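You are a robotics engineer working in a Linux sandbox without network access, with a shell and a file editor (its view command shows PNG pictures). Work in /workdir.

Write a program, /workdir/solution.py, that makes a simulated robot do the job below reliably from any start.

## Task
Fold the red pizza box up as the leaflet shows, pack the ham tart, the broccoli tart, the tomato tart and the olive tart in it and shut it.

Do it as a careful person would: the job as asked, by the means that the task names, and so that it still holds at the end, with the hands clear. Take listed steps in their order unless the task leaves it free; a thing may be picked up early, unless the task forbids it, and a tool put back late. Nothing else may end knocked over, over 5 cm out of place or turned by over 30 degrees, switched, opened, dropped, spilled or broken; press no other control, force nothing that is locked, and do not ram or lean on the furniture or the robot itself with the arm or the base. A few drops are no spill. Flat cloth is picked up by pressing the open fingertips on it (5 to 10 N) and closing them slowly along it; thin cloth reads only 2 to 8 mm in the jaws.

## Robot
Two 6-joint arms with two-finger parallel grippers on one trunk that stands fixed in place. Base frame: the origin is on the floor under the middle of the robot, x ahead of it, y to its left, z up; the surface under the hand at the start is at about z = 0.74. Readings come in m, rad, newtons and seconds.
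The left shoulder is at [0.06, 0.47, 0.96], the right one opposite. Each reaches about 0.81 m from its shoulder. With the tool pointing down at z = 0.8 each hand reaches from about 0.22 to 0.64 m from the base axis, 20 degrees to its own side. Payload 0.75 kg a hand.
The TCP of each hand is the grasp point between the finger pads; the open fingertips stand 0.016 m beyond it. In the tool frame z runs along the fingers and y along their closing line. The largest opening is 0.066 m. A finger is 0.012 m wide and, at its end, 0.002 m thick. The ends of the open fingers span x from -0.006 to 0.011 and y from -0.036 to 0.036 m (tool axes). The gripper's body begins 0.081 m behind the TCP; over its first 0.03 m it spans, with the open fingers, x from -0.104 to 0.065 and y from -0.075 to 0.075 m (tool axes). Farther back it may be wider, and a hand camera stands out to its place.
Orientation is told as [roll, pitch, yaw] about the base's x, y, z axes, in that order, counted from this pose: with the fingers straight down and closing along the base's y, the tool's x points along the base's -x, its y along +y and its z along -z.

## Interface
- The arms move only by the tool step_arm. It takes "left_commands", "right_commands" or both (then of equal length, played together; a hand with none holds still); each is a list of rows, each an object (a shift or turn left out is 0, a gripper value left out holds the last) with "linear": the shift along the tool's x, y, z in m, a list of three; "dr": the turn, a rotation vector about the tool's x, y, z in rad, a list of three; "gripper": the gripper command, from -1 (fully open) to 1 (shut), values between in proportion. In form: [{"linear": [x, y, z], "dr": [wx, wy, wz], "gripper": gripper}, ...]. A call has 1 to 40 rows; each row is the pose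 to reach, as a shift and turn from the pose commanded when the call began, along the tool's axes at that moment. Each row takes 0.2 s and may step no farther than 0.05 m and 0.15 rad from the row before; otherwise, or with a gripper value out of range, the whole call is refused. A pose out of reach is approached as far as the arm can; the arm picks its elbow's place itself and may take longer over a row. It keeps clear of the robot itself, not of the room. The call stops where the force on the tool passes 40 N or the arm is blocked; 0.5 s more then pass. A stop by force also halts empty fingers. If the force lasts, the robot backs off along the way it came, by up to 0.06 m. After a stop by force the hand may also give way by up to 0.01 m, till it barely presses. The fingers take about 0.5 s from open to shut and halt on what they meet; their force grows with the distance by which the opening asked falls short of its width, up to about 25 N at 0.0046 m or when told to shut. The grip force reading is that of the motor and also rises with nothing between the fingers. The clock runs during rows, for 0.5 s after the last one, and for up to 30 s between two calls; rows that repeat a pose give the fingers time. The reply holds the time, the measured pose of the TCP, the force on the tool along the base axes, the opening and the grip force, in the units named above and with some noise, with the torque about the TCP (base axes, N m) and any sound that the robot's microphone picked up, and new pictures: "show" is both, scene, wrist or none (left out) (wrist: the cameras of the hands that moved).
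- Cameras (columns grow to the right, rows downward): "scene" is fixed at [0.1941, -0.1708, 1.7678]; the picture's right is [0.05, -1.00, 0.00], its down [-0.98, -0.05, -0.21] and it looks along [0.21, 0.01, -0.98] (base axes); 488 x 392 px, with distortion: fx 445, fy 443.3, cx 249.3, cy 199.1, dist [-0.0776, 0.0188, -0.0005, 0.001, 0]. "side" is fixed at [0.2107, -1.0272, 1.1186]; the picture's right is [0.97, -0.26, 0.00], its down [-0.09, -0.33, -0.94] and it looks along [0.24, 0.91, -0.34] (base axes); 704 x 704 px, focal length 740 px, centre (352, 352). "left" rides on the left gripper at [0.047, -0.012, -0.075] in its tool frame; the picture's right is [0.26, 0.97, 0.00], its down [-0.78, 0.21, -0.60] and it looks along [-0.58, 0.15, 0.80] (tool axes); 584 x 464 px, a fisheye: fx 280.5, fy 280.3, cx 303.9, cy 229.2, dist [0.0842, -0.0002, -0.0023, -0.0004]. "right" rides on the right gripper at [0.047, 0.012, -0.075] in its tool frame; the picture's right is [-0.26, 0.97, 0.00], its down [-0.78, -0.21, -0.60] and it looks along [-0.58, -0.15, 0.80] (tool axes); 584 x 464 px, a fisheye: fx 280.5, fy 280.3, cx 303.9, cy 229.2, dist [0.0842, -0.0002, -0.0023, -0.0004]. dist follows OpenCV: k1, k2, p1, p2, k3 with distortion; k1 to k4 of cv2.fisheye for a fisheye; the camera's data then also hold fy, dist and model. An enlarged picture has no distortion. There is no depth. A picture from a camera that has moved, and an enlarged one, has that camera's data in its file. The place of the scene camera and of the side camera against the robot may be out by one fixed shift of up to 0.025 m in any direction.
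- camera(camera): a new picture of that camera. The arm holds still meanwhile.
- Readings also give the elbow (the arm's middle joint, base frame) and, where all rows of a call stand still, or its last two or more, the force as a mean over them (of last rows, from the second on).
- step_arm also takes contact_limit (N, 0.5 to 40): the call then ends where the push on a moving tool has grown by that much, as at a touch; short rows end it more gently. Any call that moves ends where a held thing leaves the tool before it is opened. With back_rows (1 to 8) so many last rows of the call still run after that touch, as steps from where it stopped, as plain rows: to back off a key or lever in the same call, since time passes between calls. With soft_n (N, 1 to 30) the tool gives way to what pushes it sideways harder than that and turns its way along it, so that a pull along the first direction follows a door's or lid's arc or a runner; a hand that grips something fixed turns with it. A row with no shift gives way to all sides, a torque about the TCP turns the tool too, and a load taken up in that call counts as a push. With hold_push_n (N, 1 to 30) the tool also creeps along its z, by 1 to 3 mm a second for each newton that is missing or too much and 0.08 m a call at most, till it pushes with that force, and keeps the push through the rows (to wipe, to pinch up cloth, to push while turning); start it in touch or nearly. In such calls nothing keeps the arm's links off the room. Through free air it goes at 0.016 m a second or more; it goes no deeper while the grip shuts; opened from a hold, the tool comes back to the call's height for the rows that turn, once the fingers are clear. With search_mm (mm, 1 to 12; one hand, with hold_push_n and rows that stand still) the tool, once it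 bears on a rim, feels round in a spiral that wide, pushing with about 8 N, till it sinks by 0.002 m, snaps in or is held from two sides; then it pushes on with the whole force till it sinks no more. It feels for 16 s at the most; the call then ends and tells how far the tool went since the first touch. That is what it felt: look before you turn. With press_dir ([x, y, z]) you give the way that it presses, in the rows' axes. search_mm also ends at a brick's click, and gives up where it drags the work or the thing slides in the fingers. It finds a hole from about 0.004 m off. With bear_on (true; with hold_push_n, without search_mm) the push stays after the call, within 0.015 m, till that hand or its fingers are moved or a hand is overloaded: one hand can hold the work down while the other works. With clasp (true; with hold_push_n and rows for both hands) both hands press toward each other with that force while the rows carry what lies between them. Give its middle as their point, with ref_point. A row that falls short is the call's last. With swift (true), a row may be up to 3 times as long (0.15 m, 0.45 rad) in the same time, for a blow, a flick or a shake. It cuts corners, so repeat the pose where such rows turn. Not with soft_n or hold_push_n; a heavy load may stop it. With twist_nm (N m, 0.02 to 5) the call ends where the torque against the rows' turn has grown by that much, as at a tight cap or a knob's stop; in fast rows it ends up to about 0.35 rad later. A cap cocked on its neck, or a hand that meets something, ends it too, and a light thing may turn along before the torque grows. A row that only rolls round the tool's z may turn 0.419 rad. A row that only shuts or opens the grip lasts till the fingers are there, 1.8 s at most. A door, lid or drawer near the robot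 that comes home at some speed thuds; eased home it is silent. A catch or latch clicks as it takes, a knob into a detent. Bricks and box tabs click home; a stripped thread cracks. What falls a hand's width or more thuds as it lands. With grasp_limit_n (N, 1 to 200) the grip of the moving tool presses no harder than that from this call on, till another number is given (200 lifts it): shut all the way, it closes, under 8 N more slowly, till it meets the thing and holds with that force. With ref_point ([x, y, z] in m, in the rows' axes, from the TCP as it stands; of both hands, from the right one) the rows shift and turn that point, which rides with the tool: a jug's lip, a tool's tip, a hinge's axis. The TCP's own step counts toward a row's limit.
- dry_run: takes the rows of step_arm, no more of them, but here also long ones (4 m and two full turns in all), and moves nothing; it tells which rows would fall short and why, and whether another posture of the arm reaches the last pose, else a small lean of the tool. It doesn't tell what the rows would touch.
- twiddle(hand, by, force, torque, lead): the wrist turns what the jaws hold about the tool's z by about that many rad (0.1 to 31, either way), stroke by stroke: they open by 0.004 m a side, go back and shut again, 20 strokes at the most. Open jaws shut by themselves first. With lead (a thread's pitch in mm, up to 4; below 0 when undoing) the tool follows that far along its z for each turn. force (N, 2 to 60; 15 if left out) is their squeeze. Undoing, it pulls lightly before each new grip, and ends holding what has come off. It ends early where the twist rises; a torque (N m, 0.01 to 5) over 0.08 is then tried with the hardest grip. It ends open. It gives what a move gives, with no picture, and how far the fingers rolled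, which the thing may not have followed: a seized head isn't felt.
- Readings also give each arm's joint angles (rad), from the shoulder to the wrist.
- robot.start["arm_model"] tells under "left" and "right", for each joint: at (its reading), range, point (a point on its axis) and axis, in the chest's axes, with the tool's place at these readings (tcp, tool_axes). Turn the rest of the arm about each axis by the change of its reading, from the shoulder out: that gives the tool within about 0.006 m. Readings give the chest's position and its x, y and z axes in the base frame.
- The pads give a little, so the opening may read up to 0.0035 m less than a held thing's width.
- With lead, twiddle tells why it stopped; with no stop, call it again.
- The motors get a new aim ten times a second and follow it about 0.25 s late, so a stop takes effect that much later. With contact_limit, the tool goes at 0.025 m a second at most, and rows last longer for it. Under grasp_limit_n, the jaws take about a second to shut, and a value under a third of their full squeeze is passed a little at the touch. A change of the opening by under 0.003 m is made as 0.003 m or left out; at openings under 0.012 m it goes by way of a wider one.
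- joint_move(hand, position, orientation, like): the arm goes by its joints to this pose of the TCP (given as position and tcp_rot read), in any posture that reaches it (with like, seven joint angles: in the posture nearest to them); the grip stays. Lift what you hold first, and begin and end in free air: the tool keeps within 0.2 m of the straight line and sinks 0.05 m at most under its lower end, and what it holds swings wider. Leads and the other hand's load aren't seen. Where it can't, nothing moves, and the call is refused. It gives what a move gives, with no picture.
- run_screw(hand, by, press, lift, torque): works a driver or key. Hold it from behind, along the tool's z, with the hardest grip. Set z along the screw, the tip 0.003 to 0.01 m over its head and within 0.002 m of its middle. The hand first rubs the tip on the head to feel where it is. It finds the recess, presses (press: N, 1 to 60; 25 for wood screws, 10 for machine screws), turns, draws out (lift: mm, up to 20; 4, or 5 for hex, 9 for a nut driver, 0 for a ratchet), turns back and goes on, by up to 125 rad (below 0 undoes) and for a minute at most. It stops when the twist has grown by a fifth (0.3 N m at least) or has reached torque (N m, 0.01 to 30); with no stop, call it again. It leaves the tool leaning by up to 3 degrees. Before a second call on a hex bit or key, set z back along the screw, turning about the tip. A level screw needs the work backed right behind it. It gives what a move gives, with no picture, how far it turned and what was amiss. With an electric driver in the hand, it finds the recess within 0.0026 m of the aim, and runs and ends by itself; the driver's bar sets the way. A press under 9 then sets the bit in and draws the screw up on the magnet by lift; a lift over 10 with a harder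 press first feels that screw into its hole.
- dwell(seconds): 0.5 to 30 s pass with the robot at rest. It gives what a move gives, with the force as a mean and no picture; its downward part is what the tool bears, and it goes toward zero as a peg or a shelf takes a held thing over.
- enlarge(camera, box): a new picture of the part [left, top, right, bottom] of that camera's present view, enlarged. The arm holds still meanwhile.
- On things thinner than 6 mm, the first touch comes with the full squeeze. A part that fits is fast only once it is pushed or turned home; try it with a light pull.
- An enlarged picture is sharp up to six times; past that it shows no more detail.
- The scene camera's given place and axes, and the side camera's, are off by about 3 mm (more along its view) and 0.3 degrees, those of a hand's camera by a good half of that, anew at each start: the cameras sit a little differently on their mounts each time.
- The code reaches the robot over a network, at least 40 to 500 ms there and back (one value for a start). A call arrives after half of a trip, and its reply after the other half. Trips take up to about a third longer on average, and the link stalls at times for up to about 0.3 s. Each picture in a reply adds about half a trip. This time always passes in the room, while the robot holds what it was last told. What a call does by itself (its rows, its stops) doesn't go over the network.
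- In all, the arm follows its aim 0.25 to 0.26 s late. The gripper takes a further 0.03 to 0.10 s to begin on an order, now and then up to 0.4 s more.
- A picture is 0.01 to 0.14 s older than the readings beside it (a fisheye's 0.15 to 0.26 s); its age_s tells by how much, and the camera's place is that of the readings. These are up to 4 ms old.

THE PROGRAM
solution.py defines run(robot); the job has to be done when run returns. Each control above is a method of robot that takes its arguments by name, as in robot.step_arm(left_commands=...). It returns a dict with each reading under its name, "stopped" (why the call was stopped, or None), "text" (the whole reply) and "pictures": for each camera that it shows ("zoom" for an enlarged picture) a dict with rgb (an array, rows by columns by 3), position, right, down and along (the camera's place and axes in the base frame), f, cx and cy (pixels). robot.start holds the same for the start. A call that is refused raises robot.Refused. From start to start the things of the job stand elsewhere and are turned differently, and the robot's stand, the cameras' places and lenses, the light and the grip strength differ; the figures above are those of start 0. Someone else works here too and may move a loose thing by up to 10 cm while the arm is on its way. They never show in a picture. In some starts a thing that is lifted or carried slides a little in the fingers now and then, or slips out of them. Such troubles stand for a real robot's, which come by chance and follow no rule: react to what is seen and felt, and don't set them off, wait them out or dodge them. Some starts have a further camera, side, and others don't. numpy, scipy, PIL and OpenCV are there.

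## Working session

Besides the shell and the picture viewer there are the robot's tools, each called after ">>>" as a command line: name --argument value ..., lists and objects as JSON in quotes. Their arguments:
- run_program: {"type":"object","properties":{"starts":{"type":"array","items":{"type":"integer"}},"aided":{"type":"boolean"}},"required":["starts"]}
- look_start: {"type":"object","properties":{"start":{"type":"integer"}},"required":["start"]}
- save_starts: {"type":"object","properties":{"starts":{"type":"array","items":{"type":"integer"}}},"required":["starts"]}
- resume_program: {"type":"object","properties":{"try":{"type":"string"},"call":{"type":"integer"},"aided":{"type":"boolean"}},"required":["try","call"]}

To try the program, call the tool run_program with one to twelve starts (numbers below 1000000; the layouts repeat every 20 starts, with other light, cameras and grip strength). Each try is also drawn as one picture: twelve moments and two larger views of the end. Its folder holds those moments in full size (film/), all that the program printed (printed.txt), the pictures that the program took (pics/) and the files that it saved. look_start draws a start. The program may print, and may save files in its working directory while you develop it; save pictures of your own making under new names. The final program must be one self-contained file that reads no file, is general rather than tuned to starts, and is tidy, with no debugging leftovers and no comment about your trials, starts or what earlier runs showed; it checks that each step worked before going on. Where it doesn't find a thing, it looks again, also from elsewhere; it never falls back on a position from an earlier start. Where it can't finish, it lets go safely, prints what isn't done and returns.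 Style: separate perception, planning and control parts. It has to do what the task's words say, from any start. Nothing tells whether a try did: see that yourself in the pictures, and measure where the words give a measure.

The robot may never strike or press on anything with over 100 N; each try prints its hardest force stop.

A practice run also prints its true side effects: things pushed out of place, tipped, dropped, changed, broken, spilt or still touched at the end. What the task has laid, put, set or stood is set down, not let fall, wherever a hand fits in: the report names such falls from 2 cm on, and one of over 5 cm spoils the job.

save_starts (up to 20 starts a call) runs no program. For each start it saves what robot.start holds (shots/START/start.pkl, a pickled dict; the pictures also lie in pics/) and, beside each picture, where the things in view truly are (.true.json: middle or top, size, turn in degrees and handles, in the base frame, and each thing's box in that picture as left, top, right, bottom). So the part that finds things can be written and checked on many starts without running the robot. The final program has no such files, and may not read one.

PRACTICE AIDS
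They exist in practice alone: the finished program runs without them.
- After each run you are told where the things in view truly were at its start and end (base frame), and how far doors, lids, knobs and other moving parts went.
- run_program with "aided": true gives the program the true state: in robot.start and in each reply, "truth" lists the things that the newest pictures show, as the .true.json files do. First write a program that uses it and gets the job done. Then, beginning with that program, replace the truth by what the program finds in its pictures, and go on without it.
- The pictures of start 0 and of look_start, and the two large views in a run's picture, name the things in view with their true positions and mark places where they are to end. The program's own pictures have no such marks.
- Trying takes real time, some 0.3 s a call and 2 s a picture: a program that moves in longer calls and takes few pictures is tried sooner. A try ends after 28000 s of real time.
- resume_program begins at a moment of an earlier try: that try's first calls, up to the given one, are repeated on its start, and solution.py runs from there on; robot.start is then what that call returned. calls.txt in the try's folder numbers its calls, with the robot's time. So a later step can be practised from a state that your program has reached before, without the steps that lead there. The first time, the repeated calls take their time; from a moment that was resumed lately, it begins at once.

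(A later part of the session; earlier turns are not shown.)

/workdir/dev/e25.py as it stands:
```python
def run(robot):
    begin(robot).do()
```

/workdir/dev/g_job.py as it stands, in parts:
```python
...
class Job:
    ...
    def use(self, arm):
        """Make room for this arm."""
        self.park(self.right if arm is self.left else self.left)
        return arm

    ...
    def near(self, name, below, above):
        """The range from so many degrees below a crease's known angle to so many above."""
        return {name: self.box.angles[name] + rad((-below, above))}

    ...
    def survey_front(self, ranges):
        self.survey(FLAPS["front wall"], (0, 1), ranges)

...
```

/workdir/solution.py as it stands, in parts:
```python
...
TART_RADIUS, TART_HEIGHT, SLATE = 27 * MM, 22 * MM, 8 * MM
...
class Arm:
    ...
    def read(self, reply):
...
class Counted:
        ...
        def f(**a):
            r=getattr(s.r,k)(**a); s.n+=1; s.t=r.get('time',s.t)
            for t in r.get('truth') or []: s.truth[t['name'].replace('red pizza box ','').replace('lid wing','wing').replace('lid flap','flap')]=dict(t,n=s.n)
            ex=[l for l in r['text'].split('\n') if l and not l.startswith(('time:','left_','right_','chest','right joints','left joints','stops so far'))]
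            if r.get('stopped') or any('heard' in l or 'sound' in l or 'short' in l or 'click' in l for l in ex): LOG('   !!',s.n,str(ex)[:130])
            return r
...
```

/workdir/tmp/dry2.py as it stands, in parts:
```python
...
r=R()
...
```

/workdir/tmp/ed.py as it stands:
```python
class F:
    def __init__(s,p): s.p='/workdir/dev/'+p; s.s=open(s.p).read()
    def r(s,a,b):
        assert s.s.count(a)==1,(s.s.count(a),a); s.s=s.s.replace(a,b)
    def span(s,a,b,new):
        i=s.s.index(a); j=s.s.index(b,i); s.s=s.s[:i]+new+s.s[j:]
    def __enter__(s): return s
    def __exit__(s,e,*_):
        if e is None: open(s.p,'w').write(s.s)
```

```bash
cd /workdir && ./lg 076 1029 | grep -B1 -A3 "put False" | cut -c1-110; ./lg 076 1044 | grep -A4 "^s924" | cut -c1-110; grep -h "saw#" runs/076_*/log.txt runs/070_*/log.txt | grep -o "bw:[0-9]*![0-9]*" | tr '\n' ' '
```

```text
take olive right 15.0 -16.0 [0.6 -0.1 -3.] 40.3 9.1
put False 0.0 [126. 132.3 -3.1] 40.3 [387. -212.]
 tarts#802 o10[2,-1,-2]
 tarts#805 o4[4,-6,-4]
s807 n103 0.74 [389. -218.] z0.1 h-0.9 [2. -6.] bw:50? lid:1?
--
take olive right 15.0 -16.0 [1.8 -0.4 -4.8] 39.9 2.0
put False 0.0 [125.7 130.6 -4.4] 39.9 [387. -212.]
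 tarts#818 o10[2,-3,-1]
 tarts#821 o4[3,-7,-4]
s823 n106 0.69 [392. -218.] z-0.7 h-0.9 [5. -6.] bw:50? lid:1?
s924 n137 0.81 [388. -225.] z-0.3 h0.4 [3. -8.] wt:90!79 bw:53!37 lid:8?
 tarts#926 t5[4,-5,0] o9[10,-5,-5]
take tomato right 30.0 0.0 [-1.3 -1.9 0.] 43.7 3.5
put True -15.0 [0.6 2.2 2.2] 43.7 [385. -217.]
 tarts#942 h14[1,-6,0] b8[0,-7,2] t4[2,-6,-1]
bw:33!38 bw:33!38 bw:34!38 bw:42!38 bw:44!38 bw:46!38 bw:44!38 bw:42!38 bw:44!38 bw:46!38 bw:46!37 bw:48!37 bw:53!37 bw:51!37 bw:33!38 bw:35!38 bw:35!38 bw:34!37 bw:33!37 bw:32!37 bw:32!37 bw:36!39 bw:33!39 bw:44!38 bw:51!38 bw:51!38 bw:54!38 bw:42!39 bw:46!39 bw:42!39 bw:42!39 bw:30!38 bw:43!37 bw:41!37 bw:47!37 bw:45!37 
```

```bash
cd /workdir && ls && grep -n "1.5 \* TART_RADIUS" dev/*.py && grep -n "def tray_spot" -A60 dev/g_job.py
```

```text
__pycache__
dev
lg
mk
mkfinal
old
pics
runs
shots
sim
solution.py
start0
tmp
dev/g_job.py:634:            held = arm.width > 1.5 * TART_RADIUS
dev/g_job.py:638:            held = rig.travel(arm, put.shifted(Z * (height - put.p[2])), height) and arm.width > 1.5 * TART_RADIUS
612:    def tray_spot(self, tart):
613-        """A free place for a tart in the box as that stands now, at the height of its top."""
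614-        self.use(self.right)
615-        self.survey_front({**self.near("back wall", 6, 6), **self.near("lid", 6, 6)})
616-        others = [other.top for other in self.tarts if other is not tart]
617-        places = [self.box.at(*place, CARD + TART_HEIGHT) for place in TART_PLACES]
618-        return max(places, key=lambda place: min([np.linalg.norm(place - top) for top in others] + [56 * MM]))
619-
620-    def move_tart(self, tart, plan, spot):
621-        """Take a tart lightly and set it down with its top at a spot; False if it was missed or lost."""
622-        rig = self.rig
623-        arm, (yaw, pitch), direct = plan
624-        top = vec(*tart.top[:2], np.clip(tart.top[2], TABLE + TART_HEIGHT, TABLE + TART_HEIGHT + SLATE) - MM)
625-        take = tart_grip(top, yaw, pitch)
626-        others = [other.top for other in self.tarts if other is not tart]
627-        grip, _ = best_tart_grip(arm, spot, others, self.box, [0.0 if direct else pitch])
628-        put = tart_grip(spot - Z * 3 * MM, *grip, width=0.0)
629-        rig.travel(self.use(arm), take.shifted(Z * 35 * MM), top[2] + 50 * MM)
630-        rig.settle(arm)
631-        held = rig.move(arm, [take], speed=0.008)
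632-        if held:
633-            rig.move(arm, [replace(take, width=0.0)], hold=8, grasp_limit_n=TART_GRIP)
634-            held = arm.width > 1.5 * TART_RADIUS
635-        self.log("take", self.name_of(tart), arm.side, deg(yaw), deg(pitch), (arm.pose()[0] - take.p) * 1000, arm.width * 1000, arm.grip_force)
636-        if held:
637-            height = TABLE + TART_HEIGHT + (RIM + 12 * MM if direct or self.in_tray(tart) else 45 * MM)
638-            held = rig.travel(arm, put.shifted(Z * (height - put.p[2])), height) and arm.width > 1.5 * TART_RADIUS
639-        if held:
640-            rig.settle(arm)
641-            held = rig.move(arm, [put.shifted(Z * 12 * MM)], speed=0.014, hold=0) and rig.move(arm, [put], speed=0.004)
642-        self.log("put", held, deg(grip[0]), (arm.pose()[0] - put.p) * 1000, arm.width * 1000, self.where())
643-        rig.move(arm, [replace(arm.goal, width=OPEN)], hold=3)
644-        rig.move(arm, [arm.goal.shifted(Z * 80 * MM)], speed=0.014, grasp_limit_n=200)
645-        self.tarts = [other for other in self.tarts if other is not tart]
646-        return held
647-
648-    def pack_tart(self, name):
649-        """Bring a tart into the box, if need be by way of a place where the right hand can take it over."""
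650-        tart = None
651-        for stillness in np.linspace(8, 24, 10) * MM:
652-            found = tart or self.find_tart(name)
653-            plan = _, _, direct = self.plan_pick(found)
654-            spot = self.tray_spot(found) if direct else self.relay_spot()
655-            tart = self.inspect(found)
656-            if not tart or not self.name_of(tart):
657-                tart = None
658-            elif np.linalg.norm((tart.top - found.top)[:2]) < stillness:
659-                tart = self.inspect(replace(tart, top=spot)) if self.move_tart(tart, plan, spot) else None
660-                if tart and self.in_tray(tart):
661-                    self.packed[name] = self.place_in_box(tart)
662-                    return
663-        raise Failure(f"the {name} tart could not be packed")
664-
665-
```

```bash
cd /workdir && wc -l dev/*.py && cat dev/g_job.py | sed -n 1,330p
```

```text
   165 dev/a_geo.py
   154 dev/b_box.py
   450 dev/c_see.py
    23 dev/cal0.py
    17 dev/e1.py
    26 dev/e10.py
     3 dev/e11.py
     8 dev/e12.py
    10 dev/e13.py
    19 dev/e14.py
    10 dev/e15.py
    34 dev/e16.py
     8 dev/e17.py
     7 dev/e18.py
    36 dev/e19.py
    22 dev/e2.py
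    15 dev/e20.py
    44 dev/e21.py
    29 dev/e22.py
    13 dev/e23.py
     6 dev/e24.py
     2 dev/e25.py
     2 dev/e26.py
    12 dev/e27.py
     5 dev/e28.py
    16 dev/e3.py
    22 dev/e4.py
    19 dev/e5.py
    13 dev/e6.py
    23 dev/e7.py
    16 dev/e8.py
    26 dev/e9.py
   444 dev/e_plan.py
   227 dev/f_ctl.py
   665 dev/g_job.py
    12 dev/h_run.py
    33 dev/kin0.py
    70 dev/lib0.py
    11 dev/mont.py
    31 dev/pin0.py
    59 dev/vis0.py
    71 dev/x_dev.py
  2878 total
# ---------------------------------------------------------------------------
# The job
# ---------------------------------------------------------------------------

# A crease that is bent beyond its elastic range keeps this share of the excess.
ELASTIC, KEPT = rad(15.5), 0.63
RAISED = rad(32)
TART_GRIP = 3.5
TABLE_MIDDLE = vec(0.4, -0.1, TABLE)
SIDES = ("left side", "right side")
EARS = ("left front ear", "right front ear", "left back ear", "right back ear")
# Where the box is best worked on at each stage (x, y), and how far it then extends in front of its middle.
FLAT_PLACE, HOOKED_PLACE, LOCKING_PLACE = (0.395, -0.24, 0.22), (0.40, -0.24, 0.17), (0.40, -0.24, 0.135)
WING_PLACE, PACKING_PLACE = (0.405, -0.225, 0.095), (0.385, -0.225, 0.095)


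class Job:
    """The steps, each tried until a picture shows it done. The box is kept within limit, its blank's first extent."""

    def __init__(self, rig):
        self.rig = rig
        self.left, self.right = rig.left, rig.right
        self.box = None
        self.limit = None
        self.table_end = np.inf
        self.tarts = []
        self.packed = {}

    def steps(self):
        return [("find the blank", self.prepare),
                ("fold the sides up", self.fold_sides),
                ("turn the ears in", self.fold_ears),
                ("fold the front wall up", self.raise_front),
                ("lock the inner wall", self.lock_front),
                ("fold the wings and the flap", self.fold_lid_flaps),
                ("raise the back wall", self.raise_back),
                *[(f"pack the {name} tart", partial(self.pack_tart, name)) for name in TOPPINGS],
                ("shut the lid", self.shut_lid)]

    # -- moving about -------------------------------------------------------

    def park(self, arm):
        way = Way(vec(0.33, 0.27 if arm is self.left else -0.28, TABLE + 0.26), TOOL_DOWN)
        if np.linalg.norm(arm.goal.p - way.p) > 0.02:
            self.rig.travel(arm, way, max(way.p[2], arm.goal.p[2]), hold=0)

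    def use(self, arm):
        """Make room for this arm."""
        self.park(self.right if arm is self.left else self.left)
        return arm

    def let_go(self):
        """Take the load off the hands that are down at the work, open them and draw them clear."""
        for arm in (self.left, self.right):
            p, R = arm.pose()
            if p[2] < TABLE + 0.2:
                way = Way(p, R, min(arm.width + 14 * MM, OPEN))
                self.rig.move(arm, [way], hold=2, grasp_limit_n=200)
                self.rig.withdraw(arm, [arm.within_reach(way.shifted(Z * 30 * MM - R[:, 2] * 60 * MM))], speed=0.014)

    @contextmanager
    def attempt(self):
        """An action that is given up, with the hands clear, if something is in its way."""
        try:
            yield
        except Blocked as why:
            self.log("BLOCKED", why)
            self.let_go()

    # -- looking ------------------------------------------------------------

    def prepare(self):
        """Calibrate both arms on the flat blank; anew if it didn't lie still meanwhile."""
        for _ in range(3):
            self.box = self.overview(Box(TABLE_MIDDLE, 0.0))
            if all(self.calibrate_arm(self.use(arm)) for arm in (self.right, self.left)):
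                before = self.box.p
                self.use(self.right)
                self.survey_front({})
                if np.linalg.norm(self.box.p - before) < 5 * MM:
                    self.limit = np.maximum(extent(self.box)[1], (0.55, -np.inf))
                    return
            self.clear_view(self.left, self.right)
        raise Failure("the blank can't be made out")

    def clear_view(self, *arms):
        for arm in arms:
            way = Way(vec(0.28, 0.27 if arm is self.left else -0.08, TABLE + 0.26), TOOL_DOWN)
            self.rig.travel(arm, way, way.p[2])

    def overview(self, box):
        """Search the whole table for a box of this shape, with the scene camera."""
        view = View(self.rig.robot.camera(camera="scene")["pictures"]["scene"])
        guess = search_box(view, box, rad(np.arange(-180, 180, 4)), 0.5)
        return replace(fit_box(view, guess, (6, 4, 3, 2)).box, angles=box.angles)

    def calibrate_arm(self, arm):
        """True if the arm's pictures of the blank all agree afterwards."""
        rig, shots = self.rig, []
        for way in calibration_ways(arm.side, self.box):
            if arm.margin([way]) < 0.05:
                continue
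            rig.travel(arm, way, TABLE + 0.12)
            view = rig.picture(arm)
            guess = search_box(view, self.box, self.box.heading + rad(np.arange(-10, 11, 2)), 0.08)
            seen = fit_box(view, guess, (20, 12, 8, 5, 3, 2), slack=8)
            if len(seen.edges) > 60 and seen.share > 0.5:
                shots.append(Shot(arm.q, view, seen.edges))
        if len(shots) < 3:
            return False
        self.box, error = calibrate(arm, shots, self.box, arm is self.left)
        arm.goal = Way(*arm.pose())
        self.log("cal", arm.side, [len(s.edges) for s in shots], error, deg(arm.offset), arm.shift * 1000, arm.seat[:3] * 1000)
        if error > 1.5:
            arm.forget()
        return error <= 1.5

    def look(self, arm, way, ranges):
        """Update the box from a hand's picture and return that; the named creases may be anywhere in their ranges."""
        first = self.box.p
        for lost, aside in enumerate(np.array([(0, 0, 0), (0, 30, 30), (25, 0, 10), (-25, 40, 40)]) * MM):
            if lost == 2:
                self.clear_view(arm)
                self.box = self.overview(self.box)
            self.rig.travel(arm, arm.within_reach(way.shifted(aside + self.box.p - first)), HOVER + TIP)
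            view = self.rig.picture(arm)
            seen = self.see(view, ranges)
            if seen.share > 0.5:
                angles = {name: np.clip(seen.box.angles[name], *span) for name, span in ranges.items()}
                self.box = replace(self.box, p=seen.box.p, heading=seen.box.heading).bent(**angles)
                return view
            for name, angle in self.box.angles.items():
                if angle > 0:
                    ranges = {**self.near(name, 20, 10), **ranges}
        raise Failure("the box can't be made out")

    def near(self, name, below, above):
        """The range from so many degrees below a crease's known angle to so many above."""
        return {name: self.box.angles[name] + rad((-below, above))}

    def survey(self, flap, choice, ranges):
        self.look(self.right, flap.stance(self.box, 20 * MM, 0, choice[1], 0).overlook(), ranges)

    def survey_ear(self, name, sign, ranges):
        panel = PANELS[name]
        spot = self.box.at(0.6 * PANELS[panel.parent].hinge[0], panel.hinge[1] * 0.6, CARD)
        way = Stance(spot, self.box.R @ panel.out, sign).overlook()
        self.look(self.right, way, {**self.near(panel.parent, 12, 6), **ranges})

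    def survey_front(self, ranges):
        self.survey(FLAPS["front wall"], (0, 1), ranges)

    # -- bending one crease -------------------------------------------------

    def stand(self, stance, width, roll=0.0, yaw=0.0, slant=0.0):
        """Set the anchor finger down and press; returns the stance as it turned out."""
        rig, arm = self.rig, self.right
        high, *low = (stance.way(width, roll, yaw, height=h).shifted(stance.out * h * slant)
                      for h in vec(75, 34, 8) * MM)
        rig.travel(arm, high, high.p[2], hold=0)
        rig.approach(arm, low)
        rig.move(arm, [stance.way(width, roll, yaw), stance.way(width, roll, yaw, press=10)], speed=0.003)
        felt = stance.as_felt(arm)
        sunk = Z * (felt.anchor - stance.anchor)[2]
        arm.goal = arm.goal.shifted(sunk)
        return replace(stance, anchor=stance.anchor + sunk)

    def lift_flap(self, flap, choice, first, top_roll=rad(35), grip=10.0, pull=5.0, press=24.0):
        """Pinch a low flap by its edge and roll the hand, so that friction takes the edge along."""
        rig, arm = self.rig, self.right
        inset = min(flap.widest_inset(self.box, 2.5 * MM), 16 * MM)
        width = min(flap.opening(self.box, inset, first), OPEN)
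        wide = min(width + 4 * MM, OPEN)
        stance = self.stand(flap.stance(self.box, inset, *choice), wide, first)
        rig.move(arm, [stance.way(wide, first, press=press), stance.way(width, first, squeeze=9 * MM, press=press)],
                 hold=2, grasp_limit_n=grip)
        held = arm.width
        ways, roll = [], first
        while roll < top_roll:
            roll = min(top_roll, roll + min(0.05, 0.006 * (1 + len(ways))))
            span = held - inset * (1 - np.cos(roll)) - (inset * np.sin(roll)) ** 2 / (2 * (width - inset))
            ways.append(stance.way(span, roll, squeeze=9 * MM, press=press, pull=pull))
        rig.move(arm, ways, turn=0.14, hold=0)
        self.log("lift w", width * 1000, held * 1000, arm.width * 1000, self.true(flap.creases), self.where())
        stance, held = stance.as_felt(arm), arm.width
        rig.withdraw(arm, [stance.way(held, top_roll, squeeze=-3 * MM, press=8), stance.way(held + 3 * MM, top_roll),
                           stance.way(wide, top_roll, height=6 * MM), stance.way(wide, top_roll / 2, height=40 * MM),
                           stance.way(OPEN, height=85 * MM)], speed=0.012, grasp_limit_n=200)

    def overfold_flap(self, flap, choice, peak):
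        """Squeeze a raised flap upright and roll it on over; True if that was all the way to the peak angle."""
        rig, arm = self.rig, self.right
        inset = min(flap.widest_inset(self.box, 3 * MM), flap.deepest)
        final, peak = peak <= flap.highest_peak(inset), min(peak, flap.highest_peak(inset))
        stance = self.stand(flap.stance(self.box, inset, *choice), OPEN, slant=np.tan(FINGER_LEAN))
        bend, back = overfold_path(flap, self.box, stance, inset, peak)
        if not rig.move(arm, bend, speed=0.004, turn=0.05, hold=0, grasp_limit_n=200):
            rest = [way.eased(0.75) for way in bend[:-1] if way.width < arm.width] + [bend[-1].eased(0.75)]
            jammed = len(rest) > 0.7 * len(bend)
            final &= not jammed and rig.move(arm, rest, speed=0.004, turn=0.05, hold=0)
        moved = stance.as_felt(arm).anchor - stance.anchor  # dev
        self.log("over", inset * 1000, deg(peak), "w", arm.goal.width * 1000, arm.width * 1000, arm.grip_force, "a", stance.out @ moved * 1000, moved[2] * 1000, "F", arm.force[2], self.true(flap.creases), self.where())
        if final:
            rig.dwell(20)
            self.log("dwelt", self.true(flap.creases))
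        rolled = arm.goal.R[:, 2] @ stance.out
        back = [way for way in back if np.sin(flap.away) < way.R[:, 2] @ stance.out < rolled + 0.06]
        off = [stance.way(OPEN, flap.away, height=h).shifted(-stance.out * h * np.tan(flap.away))
               for h in (6 * MM, 90 * MM)]
        rig.withdraw(arm, [arm.goal.eased(0.5)] * 2 + back + off, speed=0.012)
        return final

    def fold_flap(self, name, rest, peak, place):
        """Bend a flap to about the peak angle, until it stays at the rest angle by itself."""
        flap = FLAPS[name]
        crease, riders = flap.creases[-1], [rider for rider in carried_by(name)[1:] if rider != "wall top"]
        self.log("==", name)
        self.survey(flap, best_stance(self.right, flap, self.box)[0], {})
        dips = cycle(rad((-2.3, -3.1, -1.8)))
        dip = next(dips)
        for _ in range(18):
            before, final = flap.angle(self.box), False
            if before > rest:
                return
            choice, cost = best_stance(self.right, flap, self.box)
            if cost > 4 or (extent(self.box)[1] > self.limit + 15 * MM).any():
                self.slide_box(*place)
                choice, cost = best_stance(self.right, flap, self.box)
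            self.log("  stance", choice[0] * 1000, choice[1], deg(choice[2]), cost)
            with self.attempt():
                if before < RAISED:
                    self.lift_flap(flap, choice, dip)
                else:
                    final = self.overfold_flap(flap, choice, peak)
            ranges = {crease: (max(self.box.angles[crease] - rad(40), 0.0), rad(62 if before < RAISED else 102))}
            for rider in riders:
                ranges.update(self.near(rider, *((36, 4) if before > RAISED else (3, 3))))
            self.survey(flap, choice, ranges)
            if final:
                peak, rest = peak + min(rest + rad(3) - flap.angle(self.box), rad(5)), rest - rad(2)
            if flap.angle(self.box) < before + rad(4):
                dip = next(dips)
        raise Failure(f"the {name} won't stay folded")

    def fold_ear(self, name, rest, peak=rad(142)):
        """Turn an ear of an upright side in until it stays at the given angle."""
        def cost(sign):
            stance, _, steps = ear_sweep(self.box, name, sign, peak)
            return strain(self.right, [stance.way(width, EAR_ROLL, yaw) for width, yaw in steps])

        self.log("==", name)
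        self.survey_ear(name, min((1, -1), key=cost), self.near(name, 16, 16))
        for _ in range(6):
            if self.box.angles[name] > rest:
                return
            sign = min((1, -1), key=cost)
            with self.attempt():
                rest -= rad(2) * self.sweep_ear(name, sign, peak)
            self.survey_ear(name, sign, {name: (self.box.angles[name] - rad(20), rad(98))})
        raise Failure(f"the {name} won't stay folded")

    def sweep_ear(self, name, sign, peak):
        """One pinch at an ear; True if it went all the way to the peak angle."""
        rig, arm = self.rig, self.right
        stance, reached, steps = ear_sweep(self.box, name, sign, peak)
        stance = self.stand(stance, steps[0][0], EAR_ROLL, steps[0][1])
        path = [stance.way(width, EAR_ROLL, yaw, squeeze=2 * MM, press=24) for width, yaw in steps]
        final = rig.move(arm, path[::2] + path[-1:], speed=0.006, turn=0.12, hold=0) and reached > peak - rad(12)
        if final:
            rig.dwell(15)
        self.log("ear", deg(reached), arm.width * 1000, (stance.as_felt(arm).anchor - stance.anchor) * 1000, arm.force[2], self.true([name, PANELS[name].parent]))
        back = steps[::-1][:1 + int((reached - KEPT * (reached - ELASTIC)) / rad(3)) + 4]
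        ways = [stance.way(width, EAR_ROLL, yaw, press=12) for width, yaw in back[2::3]]
        off = [stance.way(back[-1][0], EAR_ROLL, back[-1][1], height=h) for h in (6 * MM, 75 * MM)]
        rig.withdraw(arm, ways + off, speed=0.012)
        return final and reached > peak - rad(2)

    def slide_box(self, x, y, length):
        """Slide the box square to a place, or as near as leaves room for so much of it in front."""
        walls = [name for name in SIDES if self.box.angles[name] > rad(72)]
        for tolerance in (10 * MM, 25 * MM):
            turn = -self.box.heading if walls else 0.0
            places = [self.box] + slide_path(self.box, x, min(y, self.limit[1] - length), turn, self.limit)
            if np.linalg.norm(places[-1].p - self.box.p) < tolerance and abs(turn) < 5 * tolerance:
                return
            with self.attempt():
                if walls:
                    self.pull_by_wall(places, walls)
                else:
                    self.drag_by_floor(places)
            self.survey_front({})

    def pull_by_wall(self, places, walls):
        rig, arm = self.rig, self.right
        grip = min(((name, sign) for name in walls for sign in (1, -1)),
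                   key=lambda grip: strain(arm, [wall_grip(box, *grip, 0.0) for box in places]))
        rig.travel(arm, wall_grip(self.box, *grip, 30 * MM, 55 * MM), HOVER + TIP + 30 * MM, hold=0)
        rig.approach(arm, [wall_grip(self.box, *grip, 30 * MM)])
        rig.move(arm, [wall_grip(self.box, *grip, 0.0)], hold=3, grasp_limit_n=20)
        self.log("slide", *grip, arm.width * 1000, arm.grip_force, places[-1].p * 1000)
        rig.move(arm, [wall_grip(box, *grip, 0.0, 1.5 * MM) for box in places], speed=0.01, turn=0.04)
        self.box = min(places, key=lambda box: np.linalg.norm(wall_grip(box, *grip, 0.0).p - arm.goal.p))
        rig.move(arm, [replace(arm.goal, width=30 * MM)], hold=2, grasp_limit_n=200)
        rig.withdraw(arm, [arm.goal.shifted(Z * 90 * MM)], hold=0)

    def drag_by_floor(self, places):
        rig, arm = self.rig, self.right
        yaw = min(rad((0, 90, -90)), key=lambda yaw: strain(arm, [floor_grip(box, yaw) for box in places]))
        rig.travel(arm, floor_grip(self.box, yaw, 70 * MM), HOVER + TIP, hold=0)
        rig.approach(arm, [floor_grip(self.box, yaw, 8 * MM)])
        rig.move(arm, [floor_grip(self.box, yaw, press=press) for press in (0, 6, 12)], speed=0.003)
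        rig.move(arm, [floor_grip(box, yaw, press=12) for box in places], speed=0.008, turn=0.04)
        self.log("drag", places[-1].p * 1000, self.where())
        self.box = places[-1]
        rig.withdraw(arm, [arm.goal.eased(0), arm.goal.eased(0).shifted(Z * 90 * MM)], speed=0.015)

    # -- folding the box up -------------------------------------------------

    def fold_sides(self):
        for name in sorted(SIDES, key=lambda name: best_stance(self.right, FLAPS[name], self.box)[1]):
            self.fold_flap(name, rad(87), rad(158), FLAT_PLACE)
            self.slide_box(*FLAT_PLACE)

    def fold_ears(self):
        """A back ear that stands out far would jam the back wall as that comes up."""
        for name, rest in zip(EARS, rad((77, 77, 81, 81))):
            self.fold_ear(name, rest)
        self.slide_box(*FLAT_PLACE)

    def raise_front(self):
```

```bash
cd /workdir && sed -n 330,612p dev/g_job.py
```

```text
    def raise_front(self):
        """The front wall is too long to pinch, so the inner wall is creased first and serves as a handle."""
        self.fold_flap("inner wall", rad(87), rad(175), FLAT_PLACE)
        self.slide_box(*HOOKED_PLACE)
        self.fold_flap("front wall", rad(47), rad(91), HOOKED_PLACE)

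    def lock_front(self):
        for _ in range(5):
            self.slide_box(*LOCKING_PLACE)
            for bend in rad((25, 15, 15)):
                if FLAPS["inner wall"].angle(self.box) > rad(58):
                    with self.attempt():
                        self.straighten_inner_wall(bend)
                    top = self.box.angles["wall top"]
                    self.survey_front({**self.near("front wall", 14, 14), "inner wall": rad((10, 100)),
                                       "wall top": (top / 2, top + rad(3))})
                    self.slide_box(*LOCKING_PLACE)
            self.save("st")
            with self.attempt():
                self.roll_over()
                self.press_tabs()
                self.let_go()
            self.use(self.right)
            locked = dict.fromkeys(carried_by("front wall"), rad(90))
            self.box = self.box.bent(**locked)
            self.survey_front({"front wall": rad((10, 92)), "wall top": rad((0, 92)), "inner wall": rad((30, 100))})
            if self.box.angles["front wall"] > rad(76) and FLAPS["inner wall"].angle(self.box) > rad(145):
                self.box = self.box.bent(**locked, **dict.fromkeys((*SIDES, *EARS[:2]), rad(90)))
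                return
            if self.box.angles["front wall"] < rad(44):
                self.fold_flap("front wall", rad(47), rad(91), HOOKED_PLACE)
        raise Failure("the tabs won't go into their slots")

    def straighten_inner_wall(self, bend):
        rig, arm = self.rig, self.right
        (high, around, touching), squeeze, back = straighten_path(self.box, 1, bend)
        rig.travel(arm, high, TABLE + 0.14)
        rig.approach(arm, [around])
        rig.move(arm, [touching], speed=0.005, hold=2)
        for part in np.array_split(squeeze, 3):
            rig.move(arm, list(part), speed=0.003, turn=0.03)
            self.log("straighten", arm.width * 1000, self.true(carried_by("front wall")))
        rig.move(arm, back, speed=0.012)

    def roll_over(self):
        """Tip the inner wall over the ears and clamp it against the front wall."""
        rig, arm = self.rig, self.right
        above, touching, *path = lock_path(self.box, 1)
        rig.travel(arm, above, TABLE + 0.14)
        rig.settle(arm)
        rig.move(arm, [touching], speed=0.01)
        for way in path:
            rig.move(arm, [way], speed=0.004)
            self.log("roll", (arm.pose()[0] - way.p) * 1000, arm.width * 1000, arm.force[2], self.true(carried_by("front wall") + ["left side"]), self.where())
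        rig.move(arm, [path[-1].shifted(-Z * 3 * MM, force=-Z * 12)], speed=0.002, hold=2)
        rig.dwell(3)
        self.log("clamp", (arm.pose()[0] - way.p) * 1000, arm.width * 1000, arm.force[2], self.true(carried_by("front wall") + ["left side"]), self.where())
        self.box = self.box.bent(**{"front wall": rad(90), "wall top": rad(60), "inner wall": rad(120)},
                                 **dict.fromkeys((*SIDES, *EARS[:2]), rad(88)))

    def press_tabs(self):
        """Press on the fold with the left hand, harder and harder, until both tabs click."""
        rig, arm = self.rig, self.left
        shoulder = arm.kin.shoulder
        self.look(arm, fold_press(self.box, shoulder, rad(32), 100 * MM).shifted(vec(-40, 110, 0) * MM, width=OPEN), {})
        tilt = min(rad((48, 52, 56)), key=lambda a: a + strain(arm, [fold_press(self.box, shoulder, a, -30 * MM)]))
        way = partial(fold_press, self.box, shoulder, tilt)
        rig.move(arm, [way(30 * MM)])
        rig.approach(arm, [way(8 * MM)], speed=0.006)
        rig.move(arm, [way(), way(press=25)], speed=0.003)
        clicks = rig.clicks
        rig.move(self.right, [self.right.goal], hold=5, grasp_limit_n=12)
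        for press in (32, 38, 44, 49):
            done = not rig.move(arm, [way(press=press)], hold=3) or rig.clicks >= clicks + 2
            self.log("press", press, deg(tilt), (arm.pose()[0] - arm.goal.p) * 1000, arm.force[2], self.right.width * 1000, self.true(carried_by("front wall")))
            if done:
                break
        rig.withdraw(arm, [way(), way(30 * MM)], speed=0.01)

    def fold_lid_flaps(self):
        """The flap is left springy: pressing on the front wall from inside, it keeps the lid shut."""
        for name in ("right wing", "left wing"):
            self.slide_box(*WING_PLACE)
            self.fold_flap(name, rad(85), rad(152), WING_PLACE)
        self.slide_box(*PACKING_PLACE)
        self.fold_flap("flap", rad(46), rad(90), PACKING_PLACE)
        self.slide_box(*PACKING_PLACE)

    def look_from_front(self, ranges):
        return self.look(self.left, front_view(self.box), ranges)

    def raise_back(self):
        for rest in rad((78, 82, 84)):
            self.use(self.right)
            for name in EARS[2:]:
                self.fold_ear(name, rest)
            self.survey(FLAPS["flap"], best_stance(self.right, FLAPS["flap"], self.box)[0], self.near("flap", 8, 8))
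            with self.attempt():
                self.swing_lid_up()
            self.look_from_front({"back wall": rad((0, 70)), "lid": rad((-4, 50)), **self.near("flap", 12, 6)})
            if self.box.angles["back wall"] > rad(20):
                return
        raise Failure("the back wall won't stay up")

    def swing_lid_up(self):
        """The left hand holds the tray down while the right one lifts the lid by its flap."""
        rig, left, right, box = self.rig, self.left, self.right, self.box
        rig.travel(left, side_hold(box, 20 * MM, 80 * MM), TABLE + 0.13, hold=0)
        rig.approach(left, [side_hold(box, 20 * MM, 30 * MM)])
        rig.move(left, [side_hold(box, 20 * MM)], speed=0.01)
        rig.move(left, [side_hold(box, 0.0)], hold=3)
        rig.move(left, [side_hold(box, 0.0, press=16)], hold=2)
        back, lid, flap = (deg(box.angles[name]) for name in ("back wall", "lid", "flap"))
        arc = [lid_at(box, a, np.interp(a - back, (0, 8), (lid, 8 + lid / 2)), flap - (a - back) / 6)
               for a in np.linspace(back, 92, 19)]
        sign = min((1, -1), key=lambda sign: strain(right, [flap_grip(b, sign, 0.0) for b in arc]))
        rig.travel(right, flap_grip(box, sign, 25 * MM, 50 * MM), TABLE + 0.12, hold=0)
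        rig.approach(right, [flap_grip(box, sign, 25 * MM)])
        rig.move(right, [flap_grip(box, sign, 0.0)], hold=3)
        rig.move(right, [flap_grip(b, sign, 0.0) for b in arc], speed=0.015)
        rig.dwell(15)
        self.log("lifted", left.width * 1000, right.width * 1000, (right.pose()[0] - right.goal.p) * 1000, (left.pose()[0] - left.goal.p) * 1000, self.true(["back wall", "lid", "flap"]))
        back_down = [flap_grip(lid_at(box, a, a / 5 - 8), sign, 0.0) for a in (80, 70, 60, 50)]
        rig.move(right, back_down, speed=0.015, hold=0)
        rig.move(right, [flap_grip(lid_at(box, 50, 2), sign, 25 * MM, off) for off in (0, 0, 70 * MM)], speed=0.015)
        rig.move(left, [side_hold(box, 0.0), *[side_hold(box, 16 * MM, off) for off in (0, 0, 80 * MM)]], speed=0.02)
        self.box = lid_at(box, 36, 8)

    # -- shutting -----------------------------------------------------------

    def shut_lid(self):
        self.use(self.left)
        self.look_from_front({**self.near("back wall", 10, 10), **self.near("lid", 10, 10)})
        for _ in range(4):
            with self.attempt():
                if lid_slope(self.box) < rad(166):
                    self.lower_lid()
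                    self.tuck_flap()
                self.press_lid()
            self.park(self.right)
            sprung = {name: (KEPT * (self.box.angles[name] - ELASTIC), rad(93)) for name in ("back wall", "lid")}
            self.look_from_front({**sprung, "flap": rad((30, 90))})
            if lid_slope(self.box) > rad(177):
                return self.park(self.left)
        raise Failure("the lid won't stay shut")

    def lower_lid(self):
        """The left hand holds the tray down while the right one pushes the lid over from behind."""
        rig, left, right, box = self.rig, self.left, self.right, self.box
        rig.approach(left, [rim_press(box, 10 * MM)], speed=0.03)
        rig.move(left, [rim_press(box, 0, press) for press in (0, 10, 20)], speed=0.004)
        start, *stages = raising_stages(box)
        rig.travel(right, start.shifted(-box.R @ Y * 0.08), TABLE + 0.26, hold=0)
        rig.approach(right, [start], speed=0.03)
        for ways in stages:
            rig.move(right, ways, speed=0.01)
            self.rep("fork")
            rig.check(left, right)
        rig.withdraw(left, [rim_press(box), *[rim_press(box, 4 * MM).shifted(box.R @ Y * off) for off in (0, 0.07)]],
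                     speed=0.015)
        self.box = lid_at(box, 90, 69)
        rig.move(right, [lid_straddle(self.box, 4)], speed=0.008)
        rig.settle(right)
        self.rep("69")

    def tuck_flap(self):
        """The left hand bends the flap in behind the front wall while the right one lowers the lid."""
        rig, left, right, box = self.rig, self.left, self.right, self.box
        self.look_from_front({**self.near("back wall", 40, 1), **self.near("lid", 30, 14), "flap": rad((34, 68))})
        if lid_slope(self.box) < rad(150) or np.linalg.norm(self.box.p - box.p) > 14 * MM:
            raise Blocked("the lid hasn't come down")
        out, rest = box.R @ Y, deg(self.box.angles["flap"])
        near = flap_tuck(lid_at(box, 90, 69, rest), 31 * MM, 30 * MM, off=15 * MM)
        rig.approach(left, [near.shifted(out * 0.03), near], speed=0.02)
        for on_flap, on_lid in tuck_stages(box, rest):
            rig.play({left: [on_flap], right: [on_lid]}, speed=0.005)
            self.rep("tuck")
        tucked = left.goal.eased(0)
        rig.play({left: [tucked.shifted(out * off) for off in (15 * MM, 60 * MM)],
                  right: [lid_straddle(lid_at(box, 90, a), 12) for a in (81, 83)]}, speed=0.012)
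        self.rep("83")
        rig.check(right, tolerance=8 * MM)
        self.box = lid_at(box, 88, 87, 90)
        view = self.look_from_front(self.near("lid", 8, 6))
        contrast = rim_contrast(view, self.box)
        self.box = lid_at(box, 90, 83, 92)
        self.log("rim", contrast * 100)
        if contrast < 0.13:
            raise Blocked("the flap is outside the front wall")

    def press_lid(self):
        """Press the lid home, and keep it there until its creases have set."""
        rig, arm, box = self.rig, self.right, self.box
        off = Z * 0.09 - box.R @ Y * 0.03
        if np.linalg.norm(arm.goal.p - lid_straddle(box, 0).p) > 0.03:
            rig.travel(arm, lid_straddle(box, 0).shifted(off), TABLE + 0.2)
            rig.approach(arm, [lid_straddle(box, 0).shifted(off / 10)])
        rig.move(arm, [lid_straddle(lid_at(box, 89, a), 15) for a in (86, 89, 93)], speed=0.004)
        self.rep("93")
        rig.dwell(15)
        self.box = lid_at(box, 89, 92, 88)
        rig.withdraw(arm, [arm.goal.eased(0), arm.goal.eased(0).shifted(off)])

    # -- packing ------------------------------------------------------------

    def place_in_box(self, tart):
        return ((tart.top - self.box.p) @ self.box.R)[:2]

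    def in_tray(self, tart):
        return np.abs(self.place_in_box(tart)).max() < 85 * MM

    def name_of(self, tart):
        """Which of the tarts still to be packed this is; None for a packed one, or one beyond the table's end."""
        gaps = [np.linalg.norm(self.place_in_box(tart) - place) for place in self.packed.values()]
        if tart.top[1] > self.table_end or min(gaps, default=1) < 35 * MM:
            return None
        return min((name for name in TOPPINGS if name not in self.packed), key=tart.unlikeness)

    def note_tarts(self, view):
        """Remember the tarts in a picture, in place of older sightings of the same spots."""
        seen = see_tarts(view)
        self.saw_tarts(view, seen)
        if len(seen) > 2 and np.isinf(self.table_end):
            self.table_end = np.median([tart.top[1] for tart in seen]) + 0.24
        kept = [old for old in self.tarts if all(np.linalg.norm(old.top - new.top) > 45 * MM for new in seen)]
        self.tarts = seen + kept
        return seen

    def plan_pick(self, tart):
        """The arm to take a tart, its grip, and whether it can carry the tart straight into the box."""
        others = [other.top for other in self.tarts if np.linalg.norm(other.top - tart.top) > 45 * MM]
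        grip, cost = best_tart_grip(self.right, tart.top, others, self.box, rad((0, 8, -8, -16)))
        if cost < 2.5:
            return self.right, grip, True
        plans = {arm: best_tart_grip(arm, tart.top, others, self.box) for arm in (self.left, self.right)}
        arm = min(plans, key=lambda arm: plans[arm][1])
        if plans[arm][1] > 100:
            raise Failure(f"the {min(TOPPINGS, key=tart.unlikeness)} tart is out of reach")
        return arm, plans[arm][0], False

    def inspect(self, tart):
        """Hover over a tart, ready to take it; returns it as seen from there, or None if it is gone."""
        arm, grip, _ = self.plan_pick(tart)
        self.rig.travel(self.use(arm), tart_grip(tart.top, *grip).shifted(Z * 60 * MM), HOVER + TIP)
        self.tarts = [other for other in self.tarts if other is not tart]
        seen = self.note_tarts(self.rig.picture(arm))
        return next((other for other in seen if np.linalg.norm(other.top - tart.top) < 25 * MM), None)

    def find_tart(self, name):
        """Look for a tart from one place after another; if all are there in the end, it is the one most like it."""
        def ranked(tarts):
            return sorted(filter(self.name_of, tarts), key=lambda tart: tart.unlikeness(name))

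        for doubtful in (False, True):
            for side, way in SURVEYS:
                arm = self.use(self.rig.arms[side])
                self.rig.travel(arm, way, way.p[2])
                for tart in ranked(self.note_tarts(self.rig.picture(arm))):
                    if doubtful or self.name_of(tart) == name:
                        tart = self.inspect(tart)
                        if tart and self.name_of(tart) == name:
                            return tart
        if len(ranked(self.tarts)) + len(self.packed) < len(TOPPINGS):
            raise Failure(f"the {name} tart is nowhere to be seen")
        return ranked(self.tarts)[0]

    def relay_spot(self):
        """A bare place that both hands reach, at the height of a tart's top."""
        self.rig.travel(self.use(self.left), RELAY_SURVEY, RELAY_SURVEY.p[2])
        view = self.rig.picture(self.left)
        self.note_tarts(view)

        def cost(spot):
            gaps = [np.linalg.norm((tart.top - spot)[:2]) for tart in self.tarts] + [spot[1] - extent(self.box)[1][1]]
            reach = max(np.linalg.norm((spot - arm.kin.shoulder)[:2]) for arm in (self.left, self.right))
            awkward = 4 * max(0.0, reach - 0.57) + abs(spot[0] - 0.32)
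            return bareness(view, spot) + 30 * max(0.0, 0.085 - min(gaps)) + awkward

        spot = min(RELAY_SPOTS, key=cost)
        on_slate = view.sample(view.yellow, view.project(spot + disc(20 * MM, 4 * MM))).mean() < 0.13
        return spot + Z * (TART_HEIGHT + SLATE * on_slate)

    def tray_spot(self, tart):
```

```bash
cd /workdir && cat > tmp/p90.py <<'EOF'
exec(open('tmp/ed.py').read())
with F('g_job.py') as f:
    f.r('''            held = arm.width > 1.5 * TART_RADIUS
''','''            held = arm.width > 1.2 * TART_RADIUS
''')
    f.r('''height) and arm.width > 1.5 * TART_RADIUS''','''height) and arm.width > 1.2 * TART_RADIUS''')
    f.r('''        self.use(self.right)
        self.survey_front({**self.near("back wall", 6, 6), **self.near("lid", 6, 6)})
''','''        self.use(self.right)
        angles = self.box.angles
        self.survey_front({**self.near("back wall", 6, 6), **self.near("lid", 6, 6)})
        self.box = replace(self.box, angles=angles)
''')
EOF
python3 tmp/p90.py; grep -n "TART_RADIUS" dev/g_job.py; grep -n "class Box" -A30 dev/b_box.py; ./mk e25.py && timeout 500 python3 tmp/dry2.py 5 | tail -5; ./mkfinal; wc -l solution.py
```

```text
636:            held = arm.width > 1.2 * TART_RADIUS
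640:            held = rig.travel(arm, put.shifted(Z * (height - put.p[2])), height) and arm.width > 1.2 * TART_RADIUS
105:class Box:
106-    """Where the middle of the base lies (on its underside), and each crease's angle."""
107-
108-    p: np.ndarray
109-    heading: float
110-    angles: dict = field(default_factory=lambda: dict.fromkeys(NAMES[1:], 0.0))
111-
112-    @property
113-    def R(self):
114-        return rot_z(self.heading)
115-
116-    def at(self, x, y, z=0.0):
117-        return self.p + self.R @ vec(x, y, z)
118-
119-    def bent(self, **angles):
120-        return replace(self, angles={**self.angles, **angles})
121-
122-    def frames(self):
123-        """For each panel, the shift and turn that take it from the flat blank to its place."""
124-        frames = {"base": (self.p + Z * CARD / 2, self.R)}
125-        for name in NAMES[1:]:
126-            panel = PANELS[name]
127-            p, R = frames[panel.parent]
128-            a = self.angles[name]
129-            bent = R @ (rot_x(a * panel.out[1]) if panel.out[1] else rot_y(-a * panel.out[0]))
130-            frames[name] = (p + (R - bent) @ panel.hinge, bent)
131-        return [np.array(column) for column in zip(*frames.values())]
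132-
133-    def place(self, points, panels):
134-        """World positions of points of the flat blank that lie on the numbered panels."""
135-        p, R = self.frames()
['5'] {'l:let_go': 0.04} (-268, 66) [(-268, 74), (-240, 97), (-240, 97)]
unused []
2091 lines []
2090 solution.py
```

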